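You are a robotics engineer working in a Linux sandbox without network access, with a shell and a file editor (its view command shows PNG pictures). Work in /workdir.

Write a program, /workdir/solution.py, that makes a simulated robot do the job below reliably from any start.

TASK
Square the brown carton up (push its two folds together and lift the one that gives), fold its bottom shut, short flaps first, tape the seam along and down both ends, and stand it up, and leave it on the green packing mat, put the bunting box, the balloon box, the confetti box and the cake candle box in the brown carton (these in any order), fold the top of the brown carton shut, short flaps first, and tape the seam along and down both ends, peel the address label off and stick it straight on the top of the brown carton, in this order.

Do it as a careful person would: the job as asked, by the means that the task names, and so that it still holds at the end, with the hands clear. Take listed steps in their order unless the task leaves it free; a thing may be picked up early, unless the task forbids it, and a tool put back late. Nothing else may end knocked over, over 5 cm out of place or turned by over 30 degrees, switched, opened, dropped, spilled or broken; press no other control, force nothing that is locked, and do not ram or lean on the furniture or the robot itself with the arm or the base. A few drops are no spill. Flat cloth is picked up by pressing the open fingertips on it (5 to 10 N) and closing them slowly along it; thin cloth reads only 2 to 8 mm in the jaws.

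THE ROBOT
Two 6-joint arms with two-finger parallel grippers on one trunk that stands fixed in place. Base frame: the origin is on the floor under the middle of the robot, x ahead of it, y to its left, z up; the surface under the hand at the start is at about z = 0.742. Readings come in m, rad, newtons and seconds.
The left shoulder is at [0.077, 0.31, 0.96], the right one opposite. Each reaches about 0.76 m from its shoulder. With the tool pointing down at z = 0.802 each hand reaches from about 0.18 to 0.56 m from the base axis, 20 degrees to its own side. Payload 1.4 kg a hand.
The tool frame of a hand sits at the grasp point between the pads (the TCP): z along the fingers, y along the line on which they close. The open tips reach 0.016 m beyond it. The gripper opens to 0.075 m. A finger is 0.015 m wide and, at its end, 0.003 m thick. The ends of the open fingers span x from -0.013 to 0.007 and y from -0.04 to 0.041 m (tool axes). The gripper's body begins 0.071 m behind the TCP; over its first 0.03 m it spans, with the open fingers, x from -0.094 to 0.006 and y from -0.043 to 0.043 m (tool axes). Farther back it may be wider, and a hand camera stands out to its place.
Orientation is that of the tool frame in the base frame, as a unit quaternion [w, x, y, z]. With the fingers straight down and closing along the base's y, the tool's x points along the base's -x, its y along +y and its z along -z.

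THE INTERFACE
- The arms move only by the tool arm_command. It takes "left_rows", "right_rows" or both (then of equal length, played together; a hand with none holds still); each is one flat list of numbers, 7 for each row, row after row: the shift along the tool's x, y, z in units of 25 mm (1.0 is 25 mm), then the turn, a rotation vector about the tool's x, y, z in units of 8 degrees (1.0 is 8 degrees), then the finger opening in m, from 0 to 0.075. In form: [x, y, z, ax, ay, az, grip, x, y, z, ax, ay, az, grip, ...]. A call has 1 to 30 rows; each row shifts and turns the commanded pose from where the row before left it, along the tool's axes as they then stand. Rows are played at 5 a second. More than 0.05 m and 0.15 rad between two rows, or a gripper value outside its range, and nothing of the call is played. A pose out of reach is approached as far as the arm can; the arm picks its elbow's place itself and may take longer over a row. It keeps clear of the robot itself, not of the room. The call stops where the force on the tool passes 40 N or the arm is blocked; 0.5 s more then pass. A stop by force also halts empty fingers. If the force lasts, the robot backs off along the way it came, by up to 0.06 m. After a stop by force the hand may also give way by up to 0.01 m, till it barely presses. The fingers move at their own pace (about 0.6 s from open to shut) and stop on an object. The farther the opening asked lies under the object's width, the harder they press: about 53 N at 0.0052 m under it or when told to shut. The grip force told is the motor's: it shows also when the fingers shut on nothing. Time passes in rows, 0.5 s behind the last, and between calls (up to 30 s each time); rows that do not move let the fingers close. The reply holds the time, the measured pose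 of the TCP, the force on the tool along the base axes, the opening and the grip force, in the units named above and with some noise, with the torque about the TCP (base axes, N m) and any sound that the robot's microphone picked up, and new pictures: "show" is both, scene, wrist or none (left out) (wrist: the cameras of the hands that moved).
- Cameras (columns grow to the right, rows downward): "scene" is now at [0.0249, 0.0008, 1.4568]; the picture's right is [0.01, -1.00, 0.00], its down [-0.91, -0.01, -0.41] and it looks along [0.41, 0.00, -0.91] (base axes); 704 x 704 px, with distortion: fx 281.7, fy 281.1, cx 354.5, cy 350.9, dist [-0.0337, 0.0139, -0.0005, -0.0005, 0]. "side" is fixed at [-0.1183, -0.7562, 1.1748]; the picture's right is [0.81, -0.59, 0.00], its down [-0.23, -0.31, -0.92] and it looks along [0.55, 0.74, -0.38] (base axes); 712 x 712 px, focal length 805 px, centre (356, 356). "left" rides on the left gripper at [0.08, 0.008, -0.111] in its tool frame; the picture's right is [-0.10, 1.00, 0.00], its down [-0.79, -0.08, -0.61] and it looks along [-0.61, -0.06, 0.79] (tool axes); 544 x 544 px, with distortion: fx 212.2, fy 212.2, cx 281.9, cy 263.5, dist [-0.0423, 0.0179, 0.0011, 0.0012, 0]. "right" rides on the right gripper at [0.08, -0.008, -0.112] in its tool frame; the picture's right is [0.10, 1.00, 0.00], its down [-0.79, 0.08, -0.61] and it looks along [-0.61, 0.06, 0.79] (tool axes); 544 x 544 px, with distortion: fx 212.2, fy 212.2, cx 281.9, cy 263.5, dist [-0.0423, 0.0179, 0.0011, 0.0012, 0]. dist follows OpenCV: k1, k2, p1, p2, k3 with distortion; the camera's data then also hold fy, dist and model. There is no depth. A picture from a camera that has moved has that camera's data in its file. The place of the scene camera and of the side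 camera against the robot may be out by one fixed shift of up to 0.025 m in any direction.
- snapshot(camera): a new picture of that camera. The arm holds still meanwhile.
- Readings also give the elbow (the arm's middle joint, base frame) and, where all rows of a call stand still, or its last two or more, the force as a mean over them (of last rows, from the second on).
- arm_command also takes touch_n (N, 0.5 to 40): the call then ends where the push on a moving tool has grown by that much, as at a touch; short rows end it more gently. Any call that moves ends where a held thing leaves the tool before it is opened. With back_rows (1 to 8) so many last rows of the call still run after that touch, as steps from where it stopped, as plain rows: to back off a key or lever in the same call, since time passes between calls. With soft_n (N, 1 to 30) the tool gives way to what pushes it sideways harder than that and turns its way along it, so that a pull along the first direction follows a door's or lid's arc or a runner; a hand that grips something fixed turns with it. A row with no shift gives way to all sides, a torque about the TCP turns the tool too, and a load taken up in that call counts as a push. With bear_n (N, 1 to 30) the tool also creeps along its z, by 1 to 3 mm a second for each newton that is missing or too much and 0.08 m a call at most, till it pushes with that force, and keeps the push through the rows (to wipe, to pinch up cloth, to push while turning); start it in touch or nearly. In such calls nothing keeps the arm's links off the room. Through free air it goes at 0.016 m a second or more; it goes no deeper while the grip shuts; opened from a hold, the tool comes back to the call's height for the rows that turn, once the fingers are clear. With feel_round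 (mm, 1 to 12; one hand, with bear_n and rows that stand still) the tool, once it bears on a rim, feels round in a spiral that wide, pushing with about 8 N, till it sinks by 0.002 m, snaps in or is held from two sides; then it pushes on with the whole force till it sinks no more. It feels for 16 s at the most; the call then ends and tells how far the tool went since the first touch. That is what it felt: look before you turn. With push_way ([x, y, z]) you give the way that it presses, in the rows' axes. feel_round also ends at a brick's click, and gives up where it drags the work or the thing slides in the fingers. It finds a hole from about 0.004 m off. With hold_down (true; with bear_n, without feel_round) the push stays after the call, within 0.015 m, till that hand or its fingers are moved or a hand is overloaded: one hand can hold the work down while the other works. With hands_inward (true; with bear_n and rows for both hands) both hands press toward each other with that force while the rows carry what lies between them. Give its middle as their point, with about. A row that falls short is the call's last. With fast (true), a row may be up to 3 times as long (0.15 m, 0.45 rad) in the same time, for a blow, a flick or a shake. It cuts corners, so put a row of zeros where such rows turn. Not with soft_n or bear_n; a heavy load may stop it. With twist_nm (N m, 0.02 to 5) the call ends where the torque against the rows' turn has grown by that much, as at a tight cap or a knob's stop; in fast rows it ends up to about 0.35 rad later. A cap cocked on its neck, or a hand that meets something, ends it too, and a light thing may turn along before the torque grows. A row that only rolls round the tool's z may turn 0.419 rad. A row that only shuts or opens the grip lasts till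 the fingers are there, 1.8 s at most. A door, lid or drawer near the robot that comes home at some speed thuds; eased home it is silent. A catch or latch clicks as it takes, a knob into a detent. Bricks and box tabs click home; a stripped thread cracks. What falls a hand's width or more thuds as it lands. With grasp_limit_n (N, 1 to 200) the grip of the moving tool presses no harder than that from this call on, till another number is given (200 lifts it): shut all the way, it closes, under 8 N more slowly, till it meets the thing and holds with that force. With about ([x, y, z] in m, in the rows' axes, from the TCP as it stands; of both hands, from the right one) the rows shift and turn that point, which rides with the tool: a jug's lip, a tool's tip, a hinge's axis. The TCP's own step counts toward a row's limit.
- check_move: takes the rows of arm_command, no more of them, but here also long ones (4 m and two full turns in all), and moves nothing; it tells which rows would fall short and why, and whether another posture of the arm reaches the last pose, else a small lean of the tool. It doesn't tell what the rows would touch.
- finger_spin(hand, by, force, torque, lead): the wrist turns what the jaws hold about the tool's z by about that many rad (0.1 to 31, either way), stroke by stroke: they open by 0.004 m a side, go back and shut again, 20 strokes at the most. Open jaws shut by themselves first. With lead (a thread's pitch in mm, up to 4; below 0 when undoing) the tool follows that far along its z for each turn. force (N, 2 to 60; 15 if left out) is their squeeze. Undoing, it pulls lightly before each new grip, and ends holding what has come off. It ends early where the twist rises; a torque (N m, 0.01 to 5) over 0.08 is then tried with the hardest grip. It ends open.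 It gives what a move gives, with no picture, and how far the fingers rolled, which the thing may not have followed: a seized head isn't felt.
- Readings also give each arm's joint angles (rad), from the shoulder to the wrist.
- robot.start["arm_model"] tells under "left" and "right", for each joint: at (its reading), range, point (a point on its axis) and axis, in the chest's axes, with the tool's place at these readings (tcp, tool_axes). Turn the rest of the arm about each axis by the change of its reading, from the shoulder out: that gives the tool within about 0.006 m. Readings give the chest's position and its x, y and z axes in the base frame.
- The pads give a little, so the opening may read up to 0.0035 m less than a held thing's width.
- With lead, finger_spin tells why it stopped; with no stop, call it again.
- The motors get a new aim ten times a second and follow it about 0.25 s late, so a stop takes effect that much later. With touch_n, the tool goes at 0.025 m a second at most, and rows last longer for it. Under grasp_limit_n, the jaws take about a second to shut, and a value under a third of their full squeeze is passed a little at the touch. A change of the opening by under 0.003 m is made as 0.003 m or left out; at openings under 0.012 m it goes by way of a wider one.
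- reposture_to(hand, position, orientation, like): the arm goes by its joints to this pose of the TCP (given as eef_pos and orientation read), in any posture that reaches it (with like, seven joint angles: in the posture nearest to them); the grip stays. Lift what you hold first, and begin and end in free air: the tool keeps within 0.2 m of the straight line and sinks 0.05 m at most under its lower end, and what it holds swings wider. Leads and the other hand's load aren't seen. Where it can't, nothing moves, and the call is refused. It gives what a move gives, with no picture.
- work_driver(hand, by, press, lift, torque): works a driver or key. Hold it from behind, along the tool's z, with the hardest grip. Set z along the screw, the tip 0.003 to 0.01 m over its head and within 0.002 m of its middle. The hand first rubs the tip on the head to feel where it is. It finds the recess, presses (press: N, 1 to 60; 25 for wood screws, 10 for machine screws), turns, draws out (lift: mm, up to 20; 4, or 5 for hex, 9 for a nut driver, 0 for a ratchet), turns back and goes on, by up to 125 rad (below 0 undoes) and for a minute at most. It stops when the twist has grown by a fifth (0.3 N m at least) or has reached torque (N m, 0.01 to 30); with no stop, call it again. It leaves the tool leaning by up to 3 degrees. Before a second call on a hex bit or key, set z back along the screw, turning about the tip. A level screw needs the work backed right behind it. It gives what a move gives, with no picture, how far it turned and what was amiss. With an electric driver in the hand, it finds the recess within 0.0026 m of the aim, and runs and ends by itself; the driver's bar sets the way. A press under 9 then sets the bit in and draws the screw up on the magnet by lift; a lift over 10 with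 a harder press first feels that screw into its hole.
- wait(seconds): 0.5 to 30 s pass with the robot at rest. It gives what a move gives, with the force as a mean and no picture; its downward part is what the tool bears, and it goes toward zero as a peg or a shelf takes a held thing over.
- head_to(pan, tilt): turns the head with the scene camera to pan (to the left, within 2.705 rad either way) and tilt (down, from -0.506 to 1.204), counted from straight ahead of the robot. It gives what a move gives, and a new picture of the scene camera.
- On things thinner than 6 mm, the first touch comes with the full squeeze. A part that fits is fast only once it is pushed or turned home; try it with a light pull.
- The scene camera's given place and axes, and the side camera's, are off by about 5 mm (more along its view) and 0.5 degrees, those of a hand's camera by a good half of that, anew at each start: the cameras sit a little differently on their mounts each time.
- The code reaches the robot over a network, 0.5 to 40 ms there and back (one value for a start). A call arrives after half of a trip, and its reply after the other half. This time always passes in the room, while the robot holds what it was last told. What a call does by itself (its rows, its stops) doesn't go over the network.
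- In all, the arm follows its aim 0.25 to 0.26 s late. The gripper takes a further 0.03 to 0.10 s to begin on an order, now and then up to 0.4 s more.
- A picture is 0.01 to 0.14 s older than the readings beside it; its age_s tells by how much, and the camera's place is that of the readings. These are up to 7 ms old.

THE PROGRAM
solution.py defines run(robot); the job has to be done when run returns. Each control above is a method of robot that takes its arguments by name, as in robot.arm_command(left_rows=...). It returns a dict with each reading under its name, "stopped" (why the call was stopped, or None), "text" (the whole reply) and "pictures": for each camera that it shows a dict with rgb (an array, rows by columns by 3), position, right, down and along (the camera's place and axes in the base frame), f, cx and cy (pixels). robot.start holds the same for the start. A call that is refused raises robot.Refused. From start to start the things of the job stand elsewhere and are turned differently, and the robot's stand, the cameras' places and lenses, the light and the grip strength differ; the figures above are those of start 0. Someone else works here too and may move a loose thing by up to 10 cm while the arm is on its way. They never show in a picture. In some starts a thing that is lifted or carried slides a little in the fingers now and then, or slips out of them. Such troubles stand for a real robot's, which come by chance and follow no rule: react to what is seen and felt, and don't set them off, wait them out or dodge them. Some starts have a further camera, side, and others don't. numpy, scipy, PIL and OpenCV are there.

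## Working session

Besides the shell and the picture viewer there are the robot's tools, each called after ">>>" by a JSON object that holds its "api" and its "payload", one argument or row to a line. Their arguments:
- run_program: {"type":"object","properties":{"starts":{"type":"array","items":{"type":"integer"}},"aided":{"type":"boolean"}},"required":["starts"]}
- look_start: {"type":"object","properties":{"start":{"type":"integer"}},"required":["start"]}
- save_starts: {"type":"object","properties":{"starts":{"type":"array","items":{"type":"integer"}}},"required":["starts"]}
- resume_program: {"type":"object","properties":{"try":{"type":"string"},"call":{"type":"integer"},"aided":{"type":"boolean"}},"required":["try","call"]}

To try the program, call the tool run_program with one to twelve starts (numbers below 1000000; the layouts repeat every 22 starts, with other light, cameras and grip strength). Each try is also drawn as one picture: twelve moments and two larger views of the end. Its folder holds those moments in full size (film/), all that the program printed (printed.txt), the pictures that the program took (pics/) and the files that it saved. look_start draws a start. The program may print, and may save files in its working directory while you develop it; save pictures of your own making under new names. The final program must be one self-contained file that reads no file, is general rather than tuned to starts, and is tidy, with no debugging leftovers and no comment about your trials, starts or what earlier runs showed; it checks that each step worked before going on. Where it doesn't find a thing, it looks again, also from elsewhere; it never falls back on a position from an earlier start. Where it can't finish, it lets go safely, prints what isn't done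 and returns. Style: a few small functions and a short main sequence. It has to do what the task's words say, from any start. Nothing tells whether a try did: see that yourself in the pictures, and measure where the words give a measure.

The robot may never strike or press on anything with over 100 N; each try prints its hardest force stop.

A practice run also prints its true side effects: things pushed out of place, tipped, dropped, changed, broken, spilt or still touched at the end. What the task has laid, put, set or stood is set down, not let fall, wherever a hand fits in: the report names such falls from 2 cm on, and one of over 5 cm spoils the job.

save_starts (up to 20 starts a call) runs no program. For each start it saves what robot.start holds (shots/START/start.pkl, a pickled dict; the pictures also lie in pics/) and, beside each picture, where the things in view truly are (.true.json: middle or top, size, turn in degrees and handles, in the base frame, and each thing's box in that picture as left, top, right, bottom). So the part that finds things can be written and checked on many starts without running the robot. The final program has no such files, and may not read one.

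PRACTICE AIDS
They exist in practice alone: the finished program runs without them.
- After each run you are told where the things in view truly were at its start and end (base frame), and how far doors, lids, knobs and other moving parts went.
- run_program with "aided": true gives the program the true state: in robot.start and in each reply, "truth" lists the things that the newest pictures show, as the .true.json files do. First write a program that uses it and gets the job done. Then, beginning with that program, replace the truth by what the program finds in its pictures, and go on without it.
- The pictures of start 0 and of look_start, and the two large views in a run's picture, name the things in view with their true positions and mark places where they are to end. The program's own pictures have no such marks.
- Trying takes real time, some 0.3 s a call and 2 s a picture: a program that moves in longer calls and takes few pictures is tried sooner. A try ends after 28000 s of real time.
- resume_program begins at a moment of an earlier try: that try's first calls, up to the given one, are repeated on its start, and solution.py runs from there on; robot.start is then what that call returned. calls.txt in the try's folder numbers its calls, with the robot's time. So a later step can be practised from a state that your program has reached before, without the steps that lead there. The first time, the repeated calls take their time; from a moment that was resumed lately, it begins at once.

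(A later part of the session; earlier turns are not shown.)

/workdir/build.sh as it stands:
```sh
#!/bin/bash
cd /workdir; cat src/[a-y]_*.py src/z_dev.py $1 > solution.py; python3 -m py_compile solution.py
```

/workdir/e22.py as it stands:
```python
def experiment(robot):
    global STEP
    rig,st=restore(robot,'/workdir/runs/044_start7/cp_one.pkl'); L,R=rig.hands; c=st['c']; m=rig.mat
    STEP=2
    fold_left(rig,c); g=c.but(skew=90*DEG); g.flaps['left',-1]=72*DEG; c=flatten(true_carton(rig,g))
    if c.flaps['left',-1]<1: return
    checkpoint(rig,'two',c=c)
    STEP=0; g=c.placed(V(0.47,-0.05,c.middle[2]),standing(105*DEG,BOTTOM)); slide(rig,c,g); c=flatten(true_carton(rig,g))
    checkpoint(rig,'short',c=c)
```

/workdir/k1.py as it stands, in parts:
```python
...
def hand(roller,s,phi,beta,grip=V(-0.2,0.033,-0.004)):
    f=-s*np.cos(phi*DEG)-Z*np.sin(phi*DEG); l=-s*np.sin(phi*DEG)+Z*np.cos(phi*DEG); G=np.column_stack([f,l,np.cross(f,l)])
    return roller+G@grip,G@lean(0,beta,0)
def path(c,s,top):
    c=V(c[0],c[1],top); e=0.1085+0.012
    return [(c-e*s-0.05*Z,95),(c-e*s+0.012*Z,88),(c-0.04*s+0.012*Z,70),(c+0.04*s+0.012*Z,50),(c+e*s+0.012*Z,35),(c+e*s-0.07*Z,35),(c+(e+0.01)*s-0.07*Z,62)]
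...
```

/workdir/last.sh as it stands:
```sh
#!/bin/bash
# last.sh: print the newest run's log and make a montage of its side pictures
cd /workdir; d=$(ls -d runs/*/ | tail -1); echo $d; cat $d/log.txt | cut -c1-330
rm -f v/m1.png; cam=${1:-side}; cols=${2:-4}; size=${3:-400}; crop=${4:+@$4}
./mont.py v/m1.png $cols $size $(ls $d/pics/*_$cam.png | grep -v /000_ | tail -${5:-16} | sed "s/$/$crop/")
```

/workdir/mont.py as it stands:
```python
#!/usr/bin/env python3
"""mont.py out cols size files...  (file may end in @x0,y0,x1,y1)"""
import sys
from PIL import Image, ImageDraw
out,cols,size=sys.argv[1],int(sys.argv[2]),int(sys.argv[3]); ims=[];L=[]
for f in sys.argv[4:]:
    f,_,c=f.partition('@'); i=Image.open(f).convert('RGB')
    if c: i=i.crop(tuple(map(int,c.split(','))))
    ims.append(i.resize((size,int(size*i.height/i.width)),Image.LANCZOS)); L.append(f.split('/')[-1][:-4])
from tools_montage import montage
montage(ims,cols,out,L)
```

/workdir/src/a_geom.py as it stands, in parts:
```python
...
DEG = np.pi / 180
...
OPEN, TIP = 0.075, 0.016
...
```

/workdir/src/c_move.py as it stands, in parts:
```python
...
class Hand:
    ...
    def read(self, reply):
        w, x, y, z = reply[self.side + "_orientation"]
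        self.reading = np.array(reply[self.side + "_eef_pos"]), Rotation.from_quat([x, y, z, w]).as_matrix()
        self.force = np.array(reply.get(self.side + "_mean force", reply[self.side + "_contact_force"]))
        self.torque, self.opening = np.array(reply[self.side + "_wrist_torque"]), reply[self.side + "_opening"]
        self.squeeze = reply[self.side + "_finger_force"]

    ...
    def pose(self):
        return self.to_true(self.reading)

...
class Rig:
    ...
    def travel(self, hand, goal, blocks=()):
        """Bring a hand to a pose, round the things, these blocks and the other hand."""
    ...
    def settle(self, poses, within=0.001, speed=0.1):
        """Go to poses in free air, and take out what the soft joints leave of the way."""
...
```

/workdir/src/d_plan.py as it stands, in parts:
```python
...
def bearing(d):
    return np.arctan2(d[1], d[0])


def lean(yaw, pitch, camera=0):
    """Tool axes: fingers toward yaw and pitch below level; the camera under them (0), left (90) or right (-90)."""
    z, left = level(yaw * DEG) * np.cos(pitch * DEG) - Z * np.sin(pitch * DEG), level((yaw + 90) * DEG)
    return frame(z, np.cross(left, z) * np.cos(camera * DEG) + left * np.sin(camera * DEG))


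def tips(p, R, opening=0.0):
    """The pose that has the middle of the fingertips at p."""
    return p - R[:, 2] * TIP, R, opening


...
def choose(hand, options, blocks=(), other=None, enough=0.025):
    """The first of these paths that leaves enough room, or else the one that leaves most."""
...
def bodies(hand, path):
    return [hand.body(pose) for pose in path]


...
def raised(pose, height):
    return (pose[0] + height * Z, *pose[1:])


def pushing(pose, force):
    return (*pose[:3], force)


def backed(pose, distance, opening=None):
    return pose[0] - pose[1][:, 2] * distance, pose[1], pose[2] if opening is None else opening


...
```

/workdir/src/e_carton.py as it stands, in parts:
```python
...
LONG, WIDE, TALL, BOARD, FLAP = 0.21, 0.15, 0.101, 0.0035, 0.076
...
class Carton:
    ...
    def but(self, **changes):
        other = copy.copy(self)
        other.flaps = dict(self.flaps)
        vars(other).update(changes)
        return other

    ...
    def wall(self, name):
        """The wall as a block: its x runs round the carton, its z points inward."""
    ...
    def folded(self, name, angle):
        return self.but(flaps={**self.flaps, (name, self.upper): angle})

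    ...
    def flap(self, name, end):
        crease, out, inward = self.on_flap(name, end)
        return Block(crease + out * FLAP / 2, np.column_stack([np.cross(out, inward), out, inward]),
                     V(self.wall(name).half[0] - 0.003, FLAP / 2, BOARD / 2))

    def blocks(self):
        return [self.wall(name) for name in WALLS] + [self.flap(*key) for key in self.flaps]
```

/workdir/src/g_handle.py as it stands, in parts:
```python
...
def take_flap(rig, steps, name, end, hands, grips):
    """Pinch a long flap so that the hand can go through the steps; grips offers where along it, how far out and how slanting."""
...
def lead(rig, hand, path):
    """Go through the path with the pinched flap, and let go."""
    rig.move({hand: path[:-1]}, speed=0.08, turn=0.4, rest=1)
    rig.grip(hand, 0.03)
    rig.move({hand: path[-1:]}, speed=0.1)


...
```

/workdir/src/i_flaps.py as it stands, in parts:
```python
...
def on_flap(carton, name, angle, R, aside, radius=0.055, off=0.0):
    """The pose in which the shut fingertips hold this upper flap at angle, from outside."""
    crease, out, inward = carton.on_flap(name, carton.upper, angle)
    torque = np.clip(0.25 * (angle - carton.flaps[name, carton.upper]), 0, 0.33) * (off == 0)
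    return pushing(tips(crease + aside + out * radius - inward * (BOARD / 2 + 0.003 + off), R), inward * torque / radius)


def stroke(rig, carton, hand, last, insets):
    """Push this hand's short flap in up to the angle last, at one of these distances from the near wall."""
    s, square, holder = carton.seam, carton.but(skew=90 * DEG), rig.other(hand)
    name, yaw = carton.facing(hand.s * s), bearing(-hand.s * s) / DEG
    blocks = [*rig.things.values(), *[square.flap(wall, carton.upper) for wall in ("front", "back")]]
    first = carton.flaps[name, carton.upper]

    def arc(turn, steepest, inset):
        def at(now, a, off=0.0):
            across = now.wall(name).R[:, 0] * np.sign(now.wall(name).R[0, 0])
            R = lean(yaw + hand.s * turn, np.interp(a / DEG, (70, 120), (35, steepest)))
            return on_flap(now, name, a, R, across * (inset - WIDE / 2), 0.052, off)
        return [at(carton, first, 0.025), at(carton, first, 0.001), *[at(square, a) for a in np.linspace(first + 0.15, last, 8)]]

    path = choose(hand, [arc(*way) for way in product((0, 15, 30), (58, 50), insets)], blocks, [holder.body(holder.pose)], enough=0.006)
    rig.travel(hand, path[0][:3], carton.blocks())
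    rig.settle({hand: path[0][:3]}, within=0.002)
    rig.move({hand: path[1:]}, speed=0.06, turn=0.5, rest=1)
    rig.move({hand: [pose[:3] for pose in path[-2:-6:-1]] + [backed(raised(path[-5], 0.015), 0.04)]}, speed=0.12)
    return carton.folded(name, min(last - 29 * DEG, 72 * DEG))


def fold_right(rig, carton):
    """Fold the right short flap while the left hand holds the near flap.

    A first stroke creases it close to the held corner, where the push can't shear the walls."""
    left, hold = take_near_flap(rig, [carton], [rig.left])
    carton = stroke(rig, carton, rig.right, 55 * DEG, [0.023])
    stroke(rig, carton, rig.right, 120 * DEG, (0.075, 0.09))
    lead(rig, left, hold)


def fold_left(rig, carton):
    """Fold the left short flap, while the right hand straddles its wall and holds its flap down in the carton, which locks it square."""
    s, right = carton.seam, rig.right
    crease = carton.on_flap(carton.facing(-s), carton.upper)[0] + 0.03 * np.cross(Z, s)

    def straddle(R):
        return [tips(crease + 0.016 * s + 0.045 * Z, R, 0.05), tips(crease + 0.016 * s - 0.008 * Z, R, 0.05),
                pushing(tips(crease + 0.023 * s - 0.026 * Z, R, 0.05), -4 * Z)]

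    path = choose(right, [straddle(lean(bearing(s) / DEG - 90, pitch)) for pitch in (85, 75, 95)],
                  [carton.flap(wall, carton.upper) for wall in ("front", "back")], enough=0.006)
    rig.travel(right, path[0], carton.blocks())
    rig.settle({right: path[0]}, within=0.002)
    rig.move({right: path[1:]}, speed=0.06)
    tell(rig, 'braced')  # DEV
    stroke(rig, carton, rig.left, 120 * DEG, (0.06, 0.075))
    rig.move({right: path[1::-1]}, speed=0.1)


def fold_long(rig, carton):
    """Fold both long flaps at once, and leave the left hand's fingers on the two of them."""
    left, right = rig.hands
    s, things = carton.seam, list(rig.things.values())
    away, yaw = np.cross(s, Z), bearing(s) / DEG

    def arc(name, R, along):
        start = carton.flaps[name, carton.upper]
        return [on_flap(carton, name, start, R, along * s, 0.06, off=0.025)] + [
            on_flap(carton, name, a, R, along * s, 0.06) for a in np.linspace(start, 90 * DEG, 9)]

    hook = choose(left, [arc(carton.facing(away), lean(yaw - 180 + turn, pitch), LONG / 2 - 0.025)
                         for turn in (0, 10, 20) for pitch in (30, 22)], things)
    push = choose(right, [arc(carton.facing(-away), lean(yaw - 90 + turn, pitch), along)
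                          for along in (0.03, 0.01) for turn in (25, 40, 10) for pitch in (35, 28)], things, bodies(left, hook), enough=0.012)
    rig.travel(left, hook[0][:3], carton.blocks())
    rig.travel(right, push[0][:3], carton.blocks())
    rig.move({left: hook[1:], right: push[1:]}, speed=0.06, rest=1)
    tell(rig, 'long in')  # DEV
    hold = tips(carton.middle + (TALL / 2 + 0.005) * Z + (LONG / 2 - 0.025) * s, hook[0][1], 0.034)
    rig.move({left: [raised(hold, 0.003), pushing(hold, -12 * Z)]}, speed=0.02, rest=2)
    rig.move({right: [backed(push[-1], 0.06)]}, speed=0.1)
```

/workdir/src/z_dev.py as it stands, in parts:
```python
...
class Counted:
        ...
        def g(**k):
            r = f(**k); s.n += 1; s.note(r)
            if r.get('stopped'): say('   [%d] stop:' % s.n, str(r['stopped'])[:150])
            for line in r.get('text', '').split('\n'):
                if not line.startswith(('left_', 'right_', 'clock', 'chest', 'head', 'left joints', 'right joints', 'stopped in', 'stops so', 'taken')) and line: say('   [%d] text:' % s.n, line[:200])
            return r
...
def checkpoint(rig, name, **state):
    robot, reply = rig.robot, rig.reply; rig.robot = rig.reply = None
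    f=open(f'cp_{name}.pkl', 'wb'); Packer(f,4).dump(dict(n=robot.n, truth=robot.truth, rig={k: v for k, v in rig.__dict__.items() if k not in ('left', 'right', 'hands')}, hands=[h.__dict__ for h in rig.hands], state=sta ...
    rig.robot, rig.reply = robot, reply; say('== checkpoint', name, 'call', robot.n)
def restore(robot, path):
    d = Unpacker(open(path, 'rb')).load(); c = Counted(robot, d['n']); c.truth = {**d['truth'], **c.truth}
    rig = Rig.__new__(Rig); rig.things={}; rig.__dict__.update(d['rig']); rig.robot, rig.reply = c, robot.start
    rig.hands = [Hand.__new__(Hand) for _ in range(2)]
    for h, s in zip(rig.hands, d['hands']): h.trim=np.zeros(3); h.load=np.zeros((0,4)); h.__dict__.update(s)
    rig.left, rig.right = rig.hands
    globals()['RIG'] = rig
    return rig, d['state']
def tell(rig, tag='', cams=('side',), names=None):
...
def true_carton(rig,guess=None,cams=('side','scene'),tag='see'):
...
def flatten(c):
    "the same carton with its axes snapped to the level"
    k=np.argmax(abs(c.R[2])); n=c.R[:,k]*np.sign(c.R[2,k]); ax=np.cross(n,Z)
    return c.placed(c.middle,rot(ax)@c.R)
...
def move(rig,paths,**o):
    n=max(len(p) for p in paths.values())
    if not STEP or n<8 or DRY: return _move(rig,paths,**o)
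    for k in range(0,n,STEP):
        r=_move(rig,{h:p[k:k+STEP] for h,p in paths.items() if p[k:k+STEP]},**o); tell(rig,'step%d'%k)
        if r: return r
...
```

```bash
cd /workdir && ./last.sh side 4 300 100,110,540,550 8
```

```text
runs/046_start7/
   choose right 0.014 [ 0.259  0.008 -0.966] [-0.966 -0.028 -0.259] blk0/ball19@2 0.014
[133] braced L [0.389 0.116 1.008] [0. 0. 0.] R [ 0.438 -0.056  0.903] [-0.  1.  5.] C [0.393, 0.032, 0.868] y-88.0 t90 bB=-30 fB=-1 fT=1 lwall=88 rB=126 rwall=88
   choose left 0.017 [ 0.024 -0.819 -0.574] [-0.017  0.573 -0.819] 
[138] step0 L [0.453 0.149 0.975] [1. 2. 0.] R [ 0.438 -0.055  0.902] [ 0. -0.  2.] C [0.391, 0.03, 0.87] y-88.0 t90 fB=-1 fT=1 lB=2 lwall=87 rB=125 rwall=87
[140] step2 L [0.454 0.13  0.961] [1. 6. 2.] R [ 0.436 -0.065  0.902] [ 0. -5.  2.] C [0.391, 0.02, 0.876] y-88.0 t90 fB=-1 fT=1 lB=11 lwall=87 rB=129 rwall=87
[142] step4 L [0.453 0.123 0.931] [ 0. 10.  3.] R [ 0.434 -0.076  0.901] [-1. -6.  3.] C [0.386, 0.006, 0.873] y-87.0 t90 fB=-1 fT=2 lB=2 lwall=87 rB=130 rwall=87
[144] step6 L [0.456 0.122 0.92 ] [-1. 15. 25.] R [ 0.434 -0.076  0.901] [-1. -6.  2.] C [0.385, 0.004, 0.868] y-86.0 t90 fB=-1 fT=1 lB=10 lwall=87 rB=127 rwall=87
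[146] step8 L [0.454 0.122 0.916] [-2. 12. 30.] R [ 0.434 -0.076  0.901] [-0. -7.  2.] C [0.385, 0.004, 0.868] y-86.0 t90 fB=-1 fT=1 lB=17 lwall=87 rB=127 rwall=87
[150] see L [0.452 0.146 0.991] [-0. -1. -0.] R [ 0.439 -0.062  0.976] [-3. -2. -1.] C [0.386, 0.016, 0.868] y-85.0 t90 bB=-30 fB=-1 lB=4 lwall=87 rB=75 rwall=87
```

```bash
cd /workdir && python3 - <<'E'
s=open('src/i_flaps.py').read()
s=s.replace("np.clip(0.25 * (angle - carton.flaps[name, carton.upper]), 0, 0.33)","np.clip(0.5 * (angle - carton.flaps[name, carton.upper]), 0, 0.27)")
s=s.replace('''def stroke(rig, carton, hand, last, insets):
    """Push this hand's short flap in up to the angle last, at one of these distances from the near wall."""''','''def stroke(rig, carton, hand, last, insets, hold, lever):
    """Push this hand's short flap in up to the angle last, at one of these distances from the near wall.

    The other hand, in the pose hold, answers the level part of the push lever times over."""''')
s=s.replace("across * (inset - WIDE / 2), 0.052, off)","across * (inset - WIDE / 2), np.interp(a / DEG, (60, 100), (0.06, 0.052)), off)")
s=s.replace("np.linspace(first + 0.15, last, 8)]]","np.linspace(first + 0.15, last, 9)]]")
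s=s.replace('''    rig.move({hand: path[1:]}, speed=0.06, turn=0.5, rest=1)
    rig.move({hand: [pose[:3] for pose in path[-2:-6:-1]] + [backed(raised(path[-5], 0.015), 0.04)]}, speed=0.12)
''','''    answers = [pushing(hold, hold[3] - lever * pose[3] * (1, 1, 0) * (pose[3] @ s * hand.s < 0)) for pose in path[1:]]
    rig.move({hand: path[1:], holder: answers}, speed=0.06, turn=0.5, rest=1)
    rig.move({hand: [pose[:3] for pose in path[-2:-7:-1]] + [backed(raised(path[-6], 0.015), 0.04)], holder: [hold]}, speed=0.12)
''')
s=s.replace("55 * DEG, [0.023])","55 * DEG, [0.023], pushing(hold[0], -2 * Z), 1)").replace("(0.075, 0.09))","(0.075, 0.09), pushing(hold[0], -2 * Z), 1)").replace("(0.06, 0.075))","(0.06, 0.075), path[-1], 1.4)")
s=s.replace("-4 * Z)]","-5 * Z)]")
open('src/i_flaps.py','w').write(s)
E
./build.sh e22.py && ./dry.py
```

```text
   choose right 0.014 [ 0.259  0.008 -0.966] [-0.966 -0.028 -0.259] blk0/ball19@2 0.014
   choose left 0.017 [ 0.024 -0.819 -0.574] [-0.017  0.573 -0.819] 
== checkpoint two call 137
   choose left 0.071 [ 0.028 -0.707 -0.707] [-0.013  0.707 -0.707] 
   choose right -0.979 [-0.008  0.574 -0.819] [-0.03   0.819  0.574] J6@1 -0.979, J4@8 0.010
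   pinch 0.0
== checkpoint short call 144
```

>>> {"api": "resume_program", "payload": {
  "try": "044_start7",
  "call": 128,
  "aided": true
}}

```text
start 7: the program ran to its end; ended at 239 s after 31 calls; force stops 0; side effects: none; picture: runs/047_start7/film.png
truly, at the start (base frame, m): brown carton middle [0.454, 0.11, 0.744], turned -88.0 degrees; green packing mat top [0.435, 0.05, 0.742], turned -90.0 degrees; bunting box middle [0.458, 0.515, 0.755], turned 44.0 degrees; brown carton inside top [0.41, 0.109, 0.82], turned -88.0 degrees; balloon box middle [0.323, -0.36, 0.758], turned -169.0 degrees; confetti box middle [0.325, -0.263, 0.757], turned -109.0 degrees; cake candle box middle [0.379, 0.318, 0.751], turned 25.0 degrees; address label middle [0.562, 0.345, 0.816], turned -98.0 degrees; brown carton back bottom flap middle [0.37, -0.042, 0.753], turned to 0.0 degrees (shut 90.0, open 0.0); brown carton left bottom flap middle [0.369, 0.138, 0.75], turned to 0.0 degrees (shut 90.0, open 0.0); brown carton right bottom flap middle [0.374, -0.072, 0.746], turned to -0.0 degrees (shut 90.0, open 0.0); brown carton front bottom flap middle [0.366, 0.107, 0.744], turned to 0.0 degrees (shut 90.0, open 0.0); brown carton left wall middle [0.454, 0.14, 0.75], turned to 2.0 degrees (shut 90.0, open 0.0); brown carton back wall middle [0.459, -0.04, 0.753], turned to 178.0 degrees (shut 90.0, open 0.0); brown carton left top flap middle [0.539, 0.142, 0.75], turned to 0.0 degrees (shut 90.0, open 0.0); label feeder middle [0.588, 0.341, 0.777], turned -98.0 degrees
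truly, at the end (base frame, m): brown carton middle [0.393, -0.065, 0.868], turned -75.0 degrees; green packing mat top [0.435, 0.05, 0.742], turned -90.0 degrees; bunting box middle [0.458, 0.515, 0.755], turned 44.0 degrees; brown carton inside top [0.467, -0.045, 0.913], turned -75.0 degrees; balloon box middle [0.323, -0.36, 0.758], turned -169.0 degrees; confetti box middle [0.325, -0.263, 0.757], turned -109.0 degrees; cake candle box middle [0.379, 0.318, 0.751], turned 25.0 degrees; address label middle [0.562, 0.345, 0.816], turned -98.0 degrees; brown carton front bottom flap middle [0.392, -0.065, 0.957], turned to -1.3 degrees (shut 90.0, open 0.0); brown carton left bottom flap middle [0.448, 0.023, 0.932], turned to 64.5 degrees (shut 90.0, open 0.0); brown carton left wall middle [0.44, 0.056, 0.868], turned to 88.2 degrees (shut 90.0, open 0.0); brown carton right bottom flap middle [0.487, -0.115, 0.926], turned to 72.8 degrees (shut 90.0, open 0.0); brown carton back bottom flap middle [0.561, -0.025, 0.952], turned to -30.2 degrees (shut 90.0, open 0.0); brown carton back wall middle [0.543, -0.03, 0.868], turned to 91.8 degrees (shut 90.0, open 0.0); brown carton left top flap middle [0.44, 0.056, 0.784], turned to -0.0 degrees (shut 90.0, open 0.0); brown carton front top flap middle [0.394, -0.065, 0.78], turned to 0.8 degrees (shut 90.0, open 0.0)
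truly, parts that move: brown carton back bottom flap turns from 90 (shut) to 0 (open) degrees: 0 at the start, -30.2 to 0 on the way, -30.2 at the end; brown carton left bottom flap turns from 90 (shut) to 0 (open) degrees: 0 at the start, 0 to 125.8 on the way, 64.5 at the end; brown carton right bottom flap turns from 90 (shut) to 0 (open) degrees: -0 at the start, -0 to 127.7 on the way, 72.8 at the end; brown carton front bottom flap turns from 90 (shut) to 0 (open) degrees: 0 at the start, -1.5 to 0 on the way, -1.3 at the end; brown carton left wall turns from 90 (shut) to 0 (open) degrees: 2 at the start, 2 to 88.2 on the way, 88.2 at the end; brown carton back wall turns from 90 (shut) to 0 (open) degrees: 178 at the start, 91.8 to 178 on the way, 91.8 at the end; brown carton left top flap turns from 90 (shut) to 0 (open) degrees: 0 at the start, 0 to 0 on the way, -0 at the end; brown carton right wall turns from 90 (shut) to 0 (open) degrees: 87.4 at the start, 86.6 to 88.2 on the way, 88.2 at the end
```

```bash
cd /workdir && ./last.sh side 4 300 100,110,540,550 8
```

```text
runs/047_start7/
   choose right 0.014 [ 0.259  0.008 -0.966] [-0.966 -0.028 -0.259] blk0/ball19@2 0.014
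[133] braced L [0.389 0.116 1.008] [0. 0. 0.] R [ 0.438 -0.056  0.902] [-0.  1.  4.] C [0.393, 0.032, 0.868] y-88.0 t90 bB=-30 fB=-1 fT=1 lwall=88 rB=128 rwall=88
   choose left 0.017 [ 0.024 -0.819 -0.574] [-0.017  0.573 -0.819] 
[138] step0 L [0.454 0.147 0.983] [0. 2. 1.] R [ 0.438 -0.052  0.9  ] [-1. -2. -0.] C [0.392, 0.031, 0.869] y-88.0 t90 fB=-1 fT=1 lB=5 lwall=87 rB=126 rwall=87
[140] step2 L [0.455 0.12  0.974] [2. 3. 2.] R [ 0.438 -0.049  0.9  ] [-2. -5.  0.] C [0.392, 0.032, 0.868] y-88.0 t90 bB=-30 fB=-1 lB=32 lwall=87 rB=126 rwall=87
[142] step4 L [0.455 0.102 0.955] [-0.  1.  5.] R [ 0.439 -0.05   0.9  ] [-2. -2. -0.] C [0.392, 0.032, 0.868] y-88.0 t90 bB=-30 fB=-1 lB=61 lwall=87 rB=126 rwall=87
[144] step6 L [0.455 0.097 0.929] [-1. -0.  4.] R [ 0.438 -0.053  0.899] [2. 1. 2.] C [0.392, 0.032, 0.868] y-88.0 t90 bB=-30 fB=-2 lB=93 lwall=87 rB=127 rwall=87
[146] step8 L [0.454 0.103 0.905] [-0. -2.  3.] R [ 0.438 -0.053  0.899] [1. 2. 2.] C [0.392, 0.032, 0.868] y-88.0 t90 fB=-2 lB=126 lwall=87 rB=127 rwall=87
[150] see L [0.454 0.142 1.002] [ 0. -0. -0.] R [ 0.439 -0.061  0.975] [-1.  0. -0.] C [0.39, 0.024, 0.868] y-87.0 t90 bB=-30 fB=-2 fT=1 lB=64 lwall=87 rB=73 rwall=87
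== checkpoint two call 150
   choose left 0.081 [ 0.053 -0.705 -0.707] [-0.016  0.707 -0.707] 
   choose right 0.010 [-0.016  0.707 -0.707] [-0.053  0.705  0.707] J6@2 0.010, J4@8 0.012
   pinch 0.0028
[159] see L [0.372 0.012 1.008] [ 0. -0. -1.] R [ 0.199 -0.503  0.989] [ 1. -1.  1.] C [0.393, -0.065, 0.868] y-75.0 t90 bB=-30 fB=-1 fT=1 lB=64 lwall=88 rB=73
== checkpoint short call 159
```

```bash
cd /workdir && cat > e23.py <<'E'
def experiment(robot):
    global STEP
    rig,st=restore(robot,'/workdir/runs/047_start7/cp_short.pkl'); L,R=rig.hands; c=st['c']; m=rig.mat
    STEP=2
    fold_long(rig,c); g=c.but(); g.flaps['front',-1]=g.flaps['back',-1]=90*DEG; c=flatten(true_carton(rig,g))
    checkpoint(rig,'long',c=c)
E
./build.sh e23.py && ./dry.py
```

```text
   choose left 0.057 [ 0.224 -0.836 -0.5  ] [-0.129  0.483 -0.866] 
   choose right 0.047 [ 0.627  0.527 -0.574] [-0.439 -0.369 -0.819] 
== checkpoint long call 165
```

>>> {"api": "resume_program", "payload": {
  "try": "047_start7",
  "call": 159,
  "aided": true
}}

```text
start 7: the program ran to its end; ended at 258 s after 17 calls; force stops 0; side effects: post carton back bottom is still touched; picture: runs/048_start7/film.png
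truly, at the start (base frame, m): brown carton middle [0.454, 0.11, 0.744], turned -88.0 degrees; green packing mat top [0.435, 0.05, 0.742], turned -90.0 degrees; bunting box middle [0.458, 0.515, 0.755], turned 44.0 degrees; brown carton inside top [0.41, 0.109, 0.82], turned -88.0 degrees; balloon box middle [0.323, -0.36, 0.758], turned -169.0 degrees; confetti box middle [0.325, -0.263, 0.757], turned -109.0 degrees; cake candle box middle [0.379, 0.318, 0.751], turned 25.0 degrees; address label middle [0.562, 0.345, 0.816], turned -98.0 degrees; brown carton back bottom flap middle [0.37, -0.042, 0.753], turned to 0.0 degrees (shut 90.0, open 0.0); brown carton left bottom flap middle [0.369, 0.138, 0.75], turned to 0.0 degrees (shut 90.0, open 0.0); brown carton right bottom flap middle [0.374, -0.072, 0.746], turned to -0.0 degrees (shut 90.0, open 0.0); brown carton front bottom flap middle [0.366, 0.107, 0.744], turned to 0.0 degrees (shut 90.0, open 0.0); brown carton left wall middle [0.454, 0.14, 0.75], turned to 2.0 degrees (shut 90.0, open 0.0); brown carton back wall middle [0.459, -0.04, 0.753], turned to 178.0 degrees (shut 90.0, open 0.0); brown carton left top flap middle [0.539, 0.142, 0.75], turned to 0.0 degrees (shut 90.0, open 0.0); label feeder middle [0.588, 0.341, 0.777], turned -98.0 degrees
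truly, at the end (base frame, m): brown carton middle [0.452, -0.084, 0.868], turned -59.0 degrees; green packing mat top [0.435, 0.05, 0.742], turned -90.0 degrees; bunting box middle [0.458, 0.515, 0.755], turned 44.0 degrees; brown carton inside top [0.518, -0.044, 0.913], turned -59.0 degrees; balloon box middle [0.323, -0.36, 0.758], turned -169.0 degrees; confetti box middle [0.325, -0.263, 0.757], turned -109.0 degrees; cake candle box middle [0.379, 0.318, 0.751], turned 25.0 degrees; address label middle [0.562, 0.345, 0.816], turned -98.0 degrees; brown carton front bottom flap middle [0.453, -0.084, 0.957], turned to 1.3 degrees (shut 90.0, open 0.0); brown carton back bottom flap middle [0.583, -0.009, 0.957], turned to 3.6 degrees (shut 90.0, open 0.0); brown carton left bottom flap middle [0.48, 0.015, 0.931], turned to 64.6 degrees (shut 90.0, open 0.0); brown carton left wall middle [0.463, 0.046, 0.868], turned to 88.3 degrees (shut 90.0, open 0.0); brown carton back wall middle [0.585, -0.007, 0.868], turned to 91.7 degrees (shut 90.0, open 0.0); brown carton right bottom flap middle [0.556, -0.105, 0.926], turned to 73.3 degrees (shut 90.0, open 0.0); brown carton front top flap middle [0.448, -0.086, 0.78], turned to -7.5 degrees (shut 90.0, open 0.0); brown carton right wall middle [0.575, -0.137, 0.868], turned to 88.3 degrees (shut 90.0, open 0.0)
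truly, parts that move: brown carton back bottom flap turns from 90 (shut) to 0 (open) degrees: 0 at the start, -30.2 to 7.6 on the way, 3.6 at the end; brown carton left bottom flap turns from 90 (shut) to 0 (open) degrees: 0 at the start, 0 to 125.8 on the way, 64.6 at the end; brown carton right bottom flap turns from 90 (shut) to 0 (open) degrees: -0 at the start, -0 to 127.7 on the way, 73.3 at the end; brown carton front bottom flap turns from 90 (shut) to 0 (open) degrees: 0 at the start, -1.5 to 5.1 on the way, 1.3 at the end; brown carton left wall turns from 90 (shut) to 0 (open) degrees: 2 at the start, 2 to 89.4 on the way, 88.3 at the end; brown carton back wall turns from 90 (shut) to 0 (open) degrees: 178 at the start, 90.6 to 178 on the way, 91.7 at the end; brown carton left top flap turns from 90 (shut) to 0 (open) degrees: 0 at the start, -0.2 to 0 on the way, -0.2 at the end; brown carton right wall turns from 90 (shut) to 0 (open) degrees: 87.4 at the start, 86.6 to 88.3 on the way, 88.3 at the end
```

```bash
cd /workdir && ./last.sh side 4 300 100,110,540,550 8
```

```text
runs/048_start7/
   choose left 0.057 [ 0.224 -0.836 -0.5  ] [-0.129  0.483 -0.866] 
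   choose right 0.047 [ 0.627  0.527 -0.574] [-0.439 -0.369 -0.819] 
[163] step0 L [0.535 0.066 0.981] [ 3.  0. -0.] R [ 0.38  -0.046  0.987] [-3. -2. -0.] C [0.426, -0.097, 0.869] y-61.0 t90 bB=-11 fB=3 lB=64 lwall=88 rB=73
[165] step2 L [0.514 0.065 0.981] [8. 3. 1.] R [ 0.392 -0.048  0.965] [-7. -4.  0.] C [0.435, -0.092, 0.868] y-59.0 t90 bB=7 fB=5 lB=65 lwall=89 rB=73
[167] step4 L [0.508 0.063 0.978] [11.  8.  9.] R [ 0.391 -0.055  0.933] [-10.  -6.   1.] C [0.433, -0.093, 0.868] y-58.0 t90 bB=7 fB=4 fT=3 lB=65 lwall=89 rB=73
[169] step6 L [0.521 0.071 0.972] [10. 18. 16.] R [ 0.403 -0.045  0.923] [-16.  -9.  17.] C [0.448, -0.084, 0.868] y-58.0 t90 bB=8 fB=2 fT=-9 lB=65 lwall=89 rB=73
[171] step8 L [0.532 0.075 0.966] [ 9. 20. 20.] R [ 0.41  -0.039  0.918] [-15. -12.  20.] C [0.456, -0.08, 0.866] y-58.0 t91 bB=8 fB=2 fT=-16 lB=65 lwall=89 rB=73
[172] long in L [0.532 0.075 0.966] [ 9. 20. 20.] R [ 0.41  -0.039  0.918] [-15. -12.  20.] C [0.456, -0.08, 0.866] y-58.0 t91 bB=8 fB=2 fT=-16 lB=65 lwall=89 rB=73
   [173] stop: stopped in row 17 (left hand): the arm was blocked (hand on something outside); the commanded pose is now the measured one
[176] see L [0.55  0.081 1.003] [0. 3. 6.] R [ 0.388 -0.063  0.969] [1. 1. 0.] C [0.452, -0.084, 0.868] y-59.0 t90 bB=4 fB=1 fT=-8 lB=65 lwall=88 rB=73 rwall=88
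== checkpoint long call 176
```

View /workdir/v/m1.png

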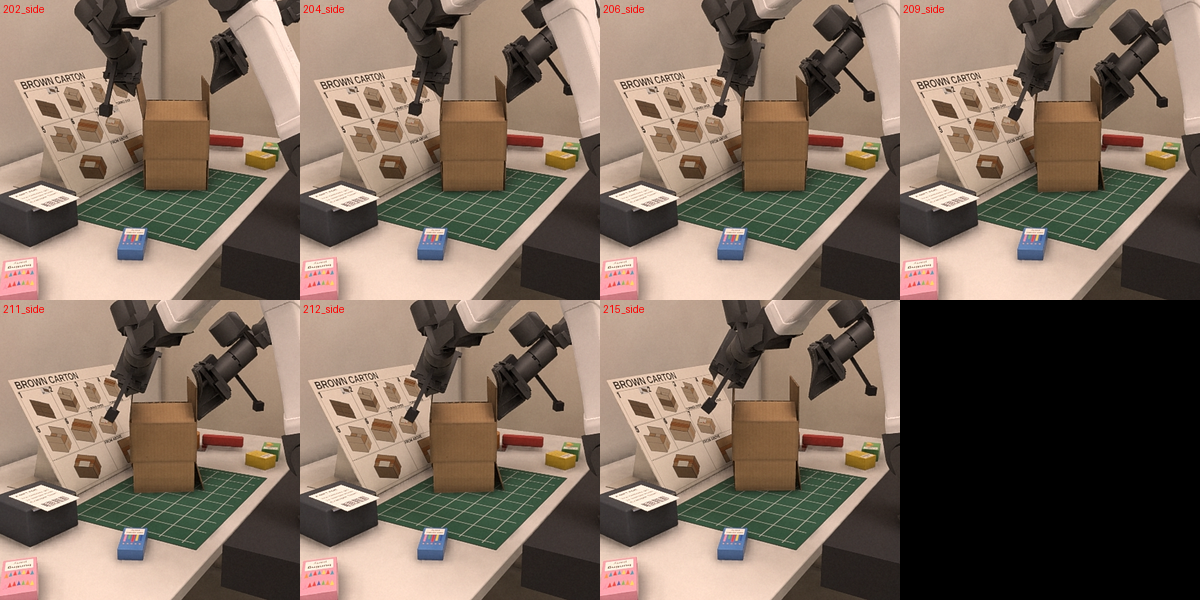

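```bash
cd /workdir && python3 - <<'E'
s=open('src/i_flaps.py').read()
a=s.index('def fold_long')
s=s[:a]+'''def tuck(rig, carton):
    """Hold both short flaps down with the open right hand, and crease the near flap over them."""
    s, right = carton.seam, rig.right
    steps = [carton.folded(carton.near, a) for a in np.r_[np.linspace(carton.flaps[carton.near, carton.upper], 72 * DEG, 7), 42 * DEG]]
    left, fold = take_flap(rig, steps, carton.near, carton.upper, [rig.left],
                           lambda hand: [(LONG / 2 - 0.02, 0.056, swing) for swing in (85, 75, 95)])
    spot = carton.middle + (TALL / 2 - BOARD / 2) * Z + 0.03 * np.cross(s, Z)

    def press(R):
        return [tips(spot + 0.05 * Z, R, OPEN), pushing(tips(spot - 0.006 * Z, R, OPEN), -6 * Z)]

    path = choose(right, [press(lean(bearing(s) / DEG - 90, pitch)) for pitch in (80, 72, 65)],
                  [step.flap(wall, carton.upper) for step in steps for wall in ("front", "back")], bodies(left, fold[-3:-2]), enough=0.006)
    rig.travel(right, path[0], carton.blocks())
    rig.settle({right: path[0]})
    rig.move({right: path[1:]}, speed=0.05, rest=1)
    tell(rig, 'pressed')  # DEV
    rig.move({left: fold[:-2]}, speed=0.08, turn=0.4, rest=10)
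    tell(rig, 'tucked')  # DEV
    rig.move({right: [raised(path[0], 0.03)]}, speed=0.1)
    lead(rig, left, fold[-2:])
    return steps[-1]


def fold_long(rig, carton):
    """Shut the near flap and then the far one, and leave the left hand's fingers on the two of them."""
    left, right = rig.hands
    s, things = carton.seam, list(rig.things.values())
    yaw = bearing(s) / DEG

    def arc(name, R, along):
        start = carton.flaps[name, carton.upper]
        return [on_flap(carton, name, start, R, along * s, 0.06, off=0.025)] + [
            on_flap(carton, name, a, R, along * s, 0.06) for a in np.linspace(start, 90 * DEG, int(4 - start / 0.3) + 5)]

    hook = choose(left, [arc(carton.far, lean(yaw - 180 + turn, pitch), LONG / 2 - 0.025)
                         for turn in (0, 10, 20) for pitch in (30, 22)], things)
    push = choose(right, [arc(carton.near, lean(yaw - 90 + turn, pitch), along)
                          for along in (0.0, -0.02) for turn in (25, 40, 10) for pitch in (50, 60)], things, bodies(left, hook), enough=0.012)
    rig.travel(right, push[0][:3], carton.blocks())
    rig.move({right: push[1:] + [pushing(push[-1], -16 * Z)]}, speed=0.06, rest=1)
    carton = carton.folded(carton.near, 90 * DEG)
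    rig.travel(left, hook[0][:3], carton.blocks())
    rig.move({left: hook[1:]}, speed=0.06, rest=1)
    tell(rig, 'long in')  # DEV
    hold = tips(carton.middle + (TALL / 2 + 0.005) * Z + (LONG / 2 - 0.025) * s, hook[0][1], 0.034)
    rig.move({left: [raised(hold, 0.003), pushing(hold, -12 * Z)]}, speed=0.02, rest=2)
    rig.move({right: [backed(push[-1], 0.06)]}, speed=0.1)
    return carton.folded(carton.far, 90 * DEG)
'''
open('src/i_flaps.py','w').write(s)
E
cat > e23.py <<'E'
def experiment(robot):
    global STEP
    rig,st=restore(robot,'/workdir/runs/047_start7/cp_short.pkl'); L,R=rig.hands; c=st['c']; m=rig.mat
    c=flatten(true_carton(rig,tuck(rig,c)))
    if c.flaps['front',-1]<0.4: return
    checkpoint(rig,'tucked',c=c)
    STEP=3
    c=flatten(true_carton(rig,fold_long(rig,c)))
    checkpoint(rig,'long',c=c)
E
./build.sh e23.py && ./dry.py
```

```text
EXC
   choose left 0.053 [ 0.26  -0.962 -0.087] [-0.001  0.09  -0.996] 
   pinch 0.0
   choose right 0.007 [ 0.408  0.109 -0.906] [-0.875 -0.235 -0.423] blk0/ball32@1 0.007, blk10/ball8@1 0.011, blk12/ball4@1 0.012
Traceback (most recent call last):
  File "solution.py", line 1029, in run
    try: experiment(robot)
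  File "solution.py", line 1124, in experiment
    c=flatten(true_carton(rig,tuck(rig,c)))
  File "solution.py", line 947, in tuck
    rig.move({right: [raised(path[0], 0.03)]}, speed=0.1)
    ~~~~~~~~^^^^^^^^^^^^^^^^^^^^^^^^^^^^^^^^^^^^^^^^^^^^^
  File "solution.py", line 1116, in move
    if not STEP or n<8 or DRY: return _move(rig,paths,**o)
  File "solution.py", line 397, in move
    raise Failed(f"a move of the {hand.side} hand is out of reach")
Failed: a move of the right hand is out of reach
```

```bash
cd /workdir && sed -i 's/rig.move({right: \[raised(path\[0\], 0.03)\]}, speed=0.1)/rig.move({right: path[:1]}, speed=0.1)/' src/i_flaps.py && ./build.sh e23.py && ./dry.py
```

```text
   choose left 0.053 [ 0.26  -0.962 -0.087] [-0.001  0.09  -0.996] 
   pinch 0.0
   choose right 0.007 [ 0.408  0.109 -0.906] [-0.875 -0.235 -0.423] blk0/ball32@1 0.007, blk10/ball8@1 0.011, blk12/ball4@1 0.012
== checkpoint tucked call 172
   choose left 0.057 [ 0.224 -0.836 -0.5  ] [-0.129  0.483 -0.866] 
   choose right 0.068 [ 0.492  0.413 -0.766] [-0.587 -0.493 -0.643] 
== checkpoint long call 179
```

>>> {"api": "resume_program", "payload": {
  "try": "047_start7",
  "call": 159,
  "aided": true
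}}

```text
start 7: the program ran to its end; ended at 291 s after 34 calls; force stops 0; side effects: post carton back bottom is still touched; post carton front bottom is still touched; picture: runs/049_start7/film.png
truly, at the start (base frame, m): brown carton middle [0.454, 0.11, 0.744], turned -88.0 degrees; green packing mat top [0.435, 0.05, 0.742], turned -90.0 degrees; bunting box middle [0.458, 0.515, 0.755], turned 44.0 degrees; brown carton inside top [0.41, 0.109, 0.82], turned -88.0 degrees; balloon box middle [0.323, -0.36, 0.758], turned -169.0 degrees; confetti box middle [0.325, -0.263, 0.757], turned -109.0 degrees; cake candle box middle [0.379, 0.318, 0.751], turned 25.0 degrees; address label middle [0.562, 0.345, 0.816], turned -98.0 degrees; brown carton back bottom flap middle [0.37, -0.042, 0.753], turned to 0.0 degrees (shut 90.0, open 0.0); brown carton left bottom flap middle [0.369, 0.138, 0.75], turned to 0.0 degrees (shut 90.0, open 0.0); brown carton right bottom flap middle [0.374, -0.072, 0.746], turned to -0.0 degrees (shut 90.0, open 0.0); brown carton front bottom flap middle [0.366, 0.107, 0.744], turned to 0.0 degrees (shut 90.0, open 0.0); brown carton left wall middle [0.454, 0.14, 0.75], turned to 2.0 degrees (shut 90.0, open 0.0); brown carton back wall middle [0.459, -0.04, 0.753], turned to 178.0 degrees (shut 90.0, open 0.0); brown carton left top flap middle [0.539, 0.142, 0.75], turned to 0.0 degrees (shut 90.0, open 0.0); label feeder middle [0.588, 0.341, 0.777], turned -98.0 degrees
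truly, at the end (base frame, m): brown carton middle [0.392, -0.065, 0.868], turned -75.0 degrees; green packing mat top [0.435, 0.05, 0.742], turned -90.0 degrees; bunting box middle [0.458, 0.515, 0.755], turned 44.0 degrees; brown carton inside top [0.466, -0.046, 0.913], turned -75.0 degrees; balloon box middle [0.323, -0.36, 0.758], turned -169.0 degrees; confetti box middle [0.325, -0.263, 0.757], turned -109.0 degrees; cake candle box middle [0.379, 0.318, 0.751], turned 25.0 degrees; address label middle [0.562, 0.345, 0.816], turned -98.0 degrees; brown carton left bottom flap middle [0.448, 0.017, 0.915], turned to 90.0 degrees (shut 90.0, open 0.0); brown carton left wall middle [0.44, 0.054, 0.868], turned to 87.4 degrees (shut 90.0, open 0.0); brown carton front bottom flap middle [0.429, -0.056, 0.919], turned to 90.3 degrees (shut 90.0, open 0.0); brown carton right bottom flap middle [0.485, -0.115, 0.915], turned to 90.0 degrees (shut 90.0, open 0.0); brown carton back bottom flap middle [0.505, -0.042, 0.919], turned to 90.3 degrees (shut 90.0, open 0.0); brown carton back wall middle [0.542, -0.033, 0.868], turned to 92.6 degrees (shut 90.0, open 0.0); brown carton left top flap middle [0.44, 0.054, 0.783], turned to -0.0 degrees (shut 90.0, open 0.0); brown carton right wall middle [0.494, -0.152, 0.868], turned to 87.4 degrees (shut 90.0, open 0.0)
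truly, parts that move: brown carton back bottom flap turns from 90 (shut) to 0 (open) degrees: 0 at the start, -30.2 to 90.3 on the way, 90.3 at the end; brown carton left bottom flap turns from 90 (shut) to 0 (open) degrees: 0 at the start, 0 to 104.1 on the way, 90 at the end; brown carton right bottom flap turns from 90 (shut) to 0 (open) degrees: -0 at the start, -0 to 103.8 on the way, 90 at the end; brown carton front bottom flap turns from 90 (shut) to 0 (open) degrees: 0 at the start, -1.6 to 90.3 on the way, 90.3 at the end; brown carton left wall turns from 90 (shut) to 0 (open) degrees: 2 at the start, 2 to 88.2 on the way, 87.4 at the end; brown carton back wall turns from 90 (shut) to 0 (open) degrees: 178 at the start, 91.8 to 178 on the way, 92.6 at the end; brown carton left top flap turns from 90 (shut) to 0 (open) degrees: 0 at the start, 0 to 0 on the way, -0 at the end; brown carton front top flap turns from 90 (shut) to 0 (open) degrees: 0.8 at the start, -0.4 to 3.5 on the way, 3.1 at the end
```

```bash
cd /workdir && ./last.sh side 4 300 100,110,540,550 12
```

```text
runs/049_start7/
   choose left 0.053 [ 0.26  -0.962 -0.087] [-0.001  0.09  -0.996] 
   pinch 0.0028
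   choose right 0.007 [ 0.408  0.109 -0.906] [-0.875 -0.235 -0.423] blk0/ball32@1 0.007, blk10/ball8@1 0.011, blk12/ball4@1 0.012
[169] pressed L [0.369 0.018 0.975] [ 0. -1.  0.] R [ 0.487 -0.045  0.92 ] [0. 0. 3.] C [0.392, -0.065, 0.868] y-76.0 t90 bB=-30 fB=-2 lB=103 lwall=87 rB=102 rwall=87
[171] tucked L [0.423 0.031 0.938] [-1. -0.  2.] R [ 0.486 -0.045  0.918] [1. 0. 2.] C [0.393, -0.067, 0.868] y-75.0 t90 bB=-30 fB=69 lB=104 lwall=88 rB=104 rwall=88
[177] see L [0.4   0.07  0.964] [ 2. -0. -1.] R [ 0.49  -0.043  0.98 ] [-1.  0. -0.] C [0.392, -0.065, 0.868] y-75.0 t90 bB=-30 fB=37 lB=88 lwall=88 rB=82 rwall=88
== checkpoint tucked call 177
   choose left 0.053 [ 0.215 -0.839 -0.5  ] [-0.124  0.484 -0.866] 
   choose right 0.067 [ 0.497  0.408 -0.766] [-0.592 -0.486 -0.643] 
[182] step0 L [0.52  0.059 0.982] [ 4.  1. -1.] R [ 0.437 -0.06   0.931] [-2. -4. 21.] C [0.395, -0.064, 0.868] y-75.0 t90 bB=7 fB=90 lB=90 lwall=87 rB=90 rwall=87
[184] step3 L [0.489 0.052 0.975] [6. 1. 2.] R [ 0.433 -0.062  0.929] [-3. -2. 22.] C [0.391, -0.065, 0.868] y-75.0 t90 bB=36 fB=90 fT=4 lB=90 lwall=87 rB=90 rwall=87
[186] step6 L [0.464 0.045 0.943] [ 2. -1.  3.] R [ 0.434 -0.061  0.929] [-2. -2. 20.] C [0.392, -0.065, 0.868] y-75.0 t90 bB=80 fB=90 lB=90 lwall=87 rB=90 rwall=87
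[188] step9 L [0.46  0.043 0.932] [0. 0. 5.] R [ 0.436 -0.06   0.93 ] [-0. -1. 20.] C [0.394, -0.064, 0.868] y-75.0 t90 bB=90 fB=90 lB=90 lwall=87 rB=90 rwall=87
[189] long in L [0.46  0.043 0.932] [0. 0. 5.] R [ 0.436 -0.06   0.93 ] [-0. -1. 20.] C [0.394, -0.064, 0.868] y-75.0 t90 bB=90 fB=90 lB=90 lwall=87 rB=90 rwall=87
[193] see L [0.442 0.042 0.929] [ 0.  0. 14.] R [ 0.412 -0.08   0.982] [-1.  0.  0.] C [0.392, -0.065, 0.868] y-75.0 t90 bB=90 fB=90 fT=3 lB=90 lwall=87 rB=90 rwall=87
== checkpoint long call 193
```

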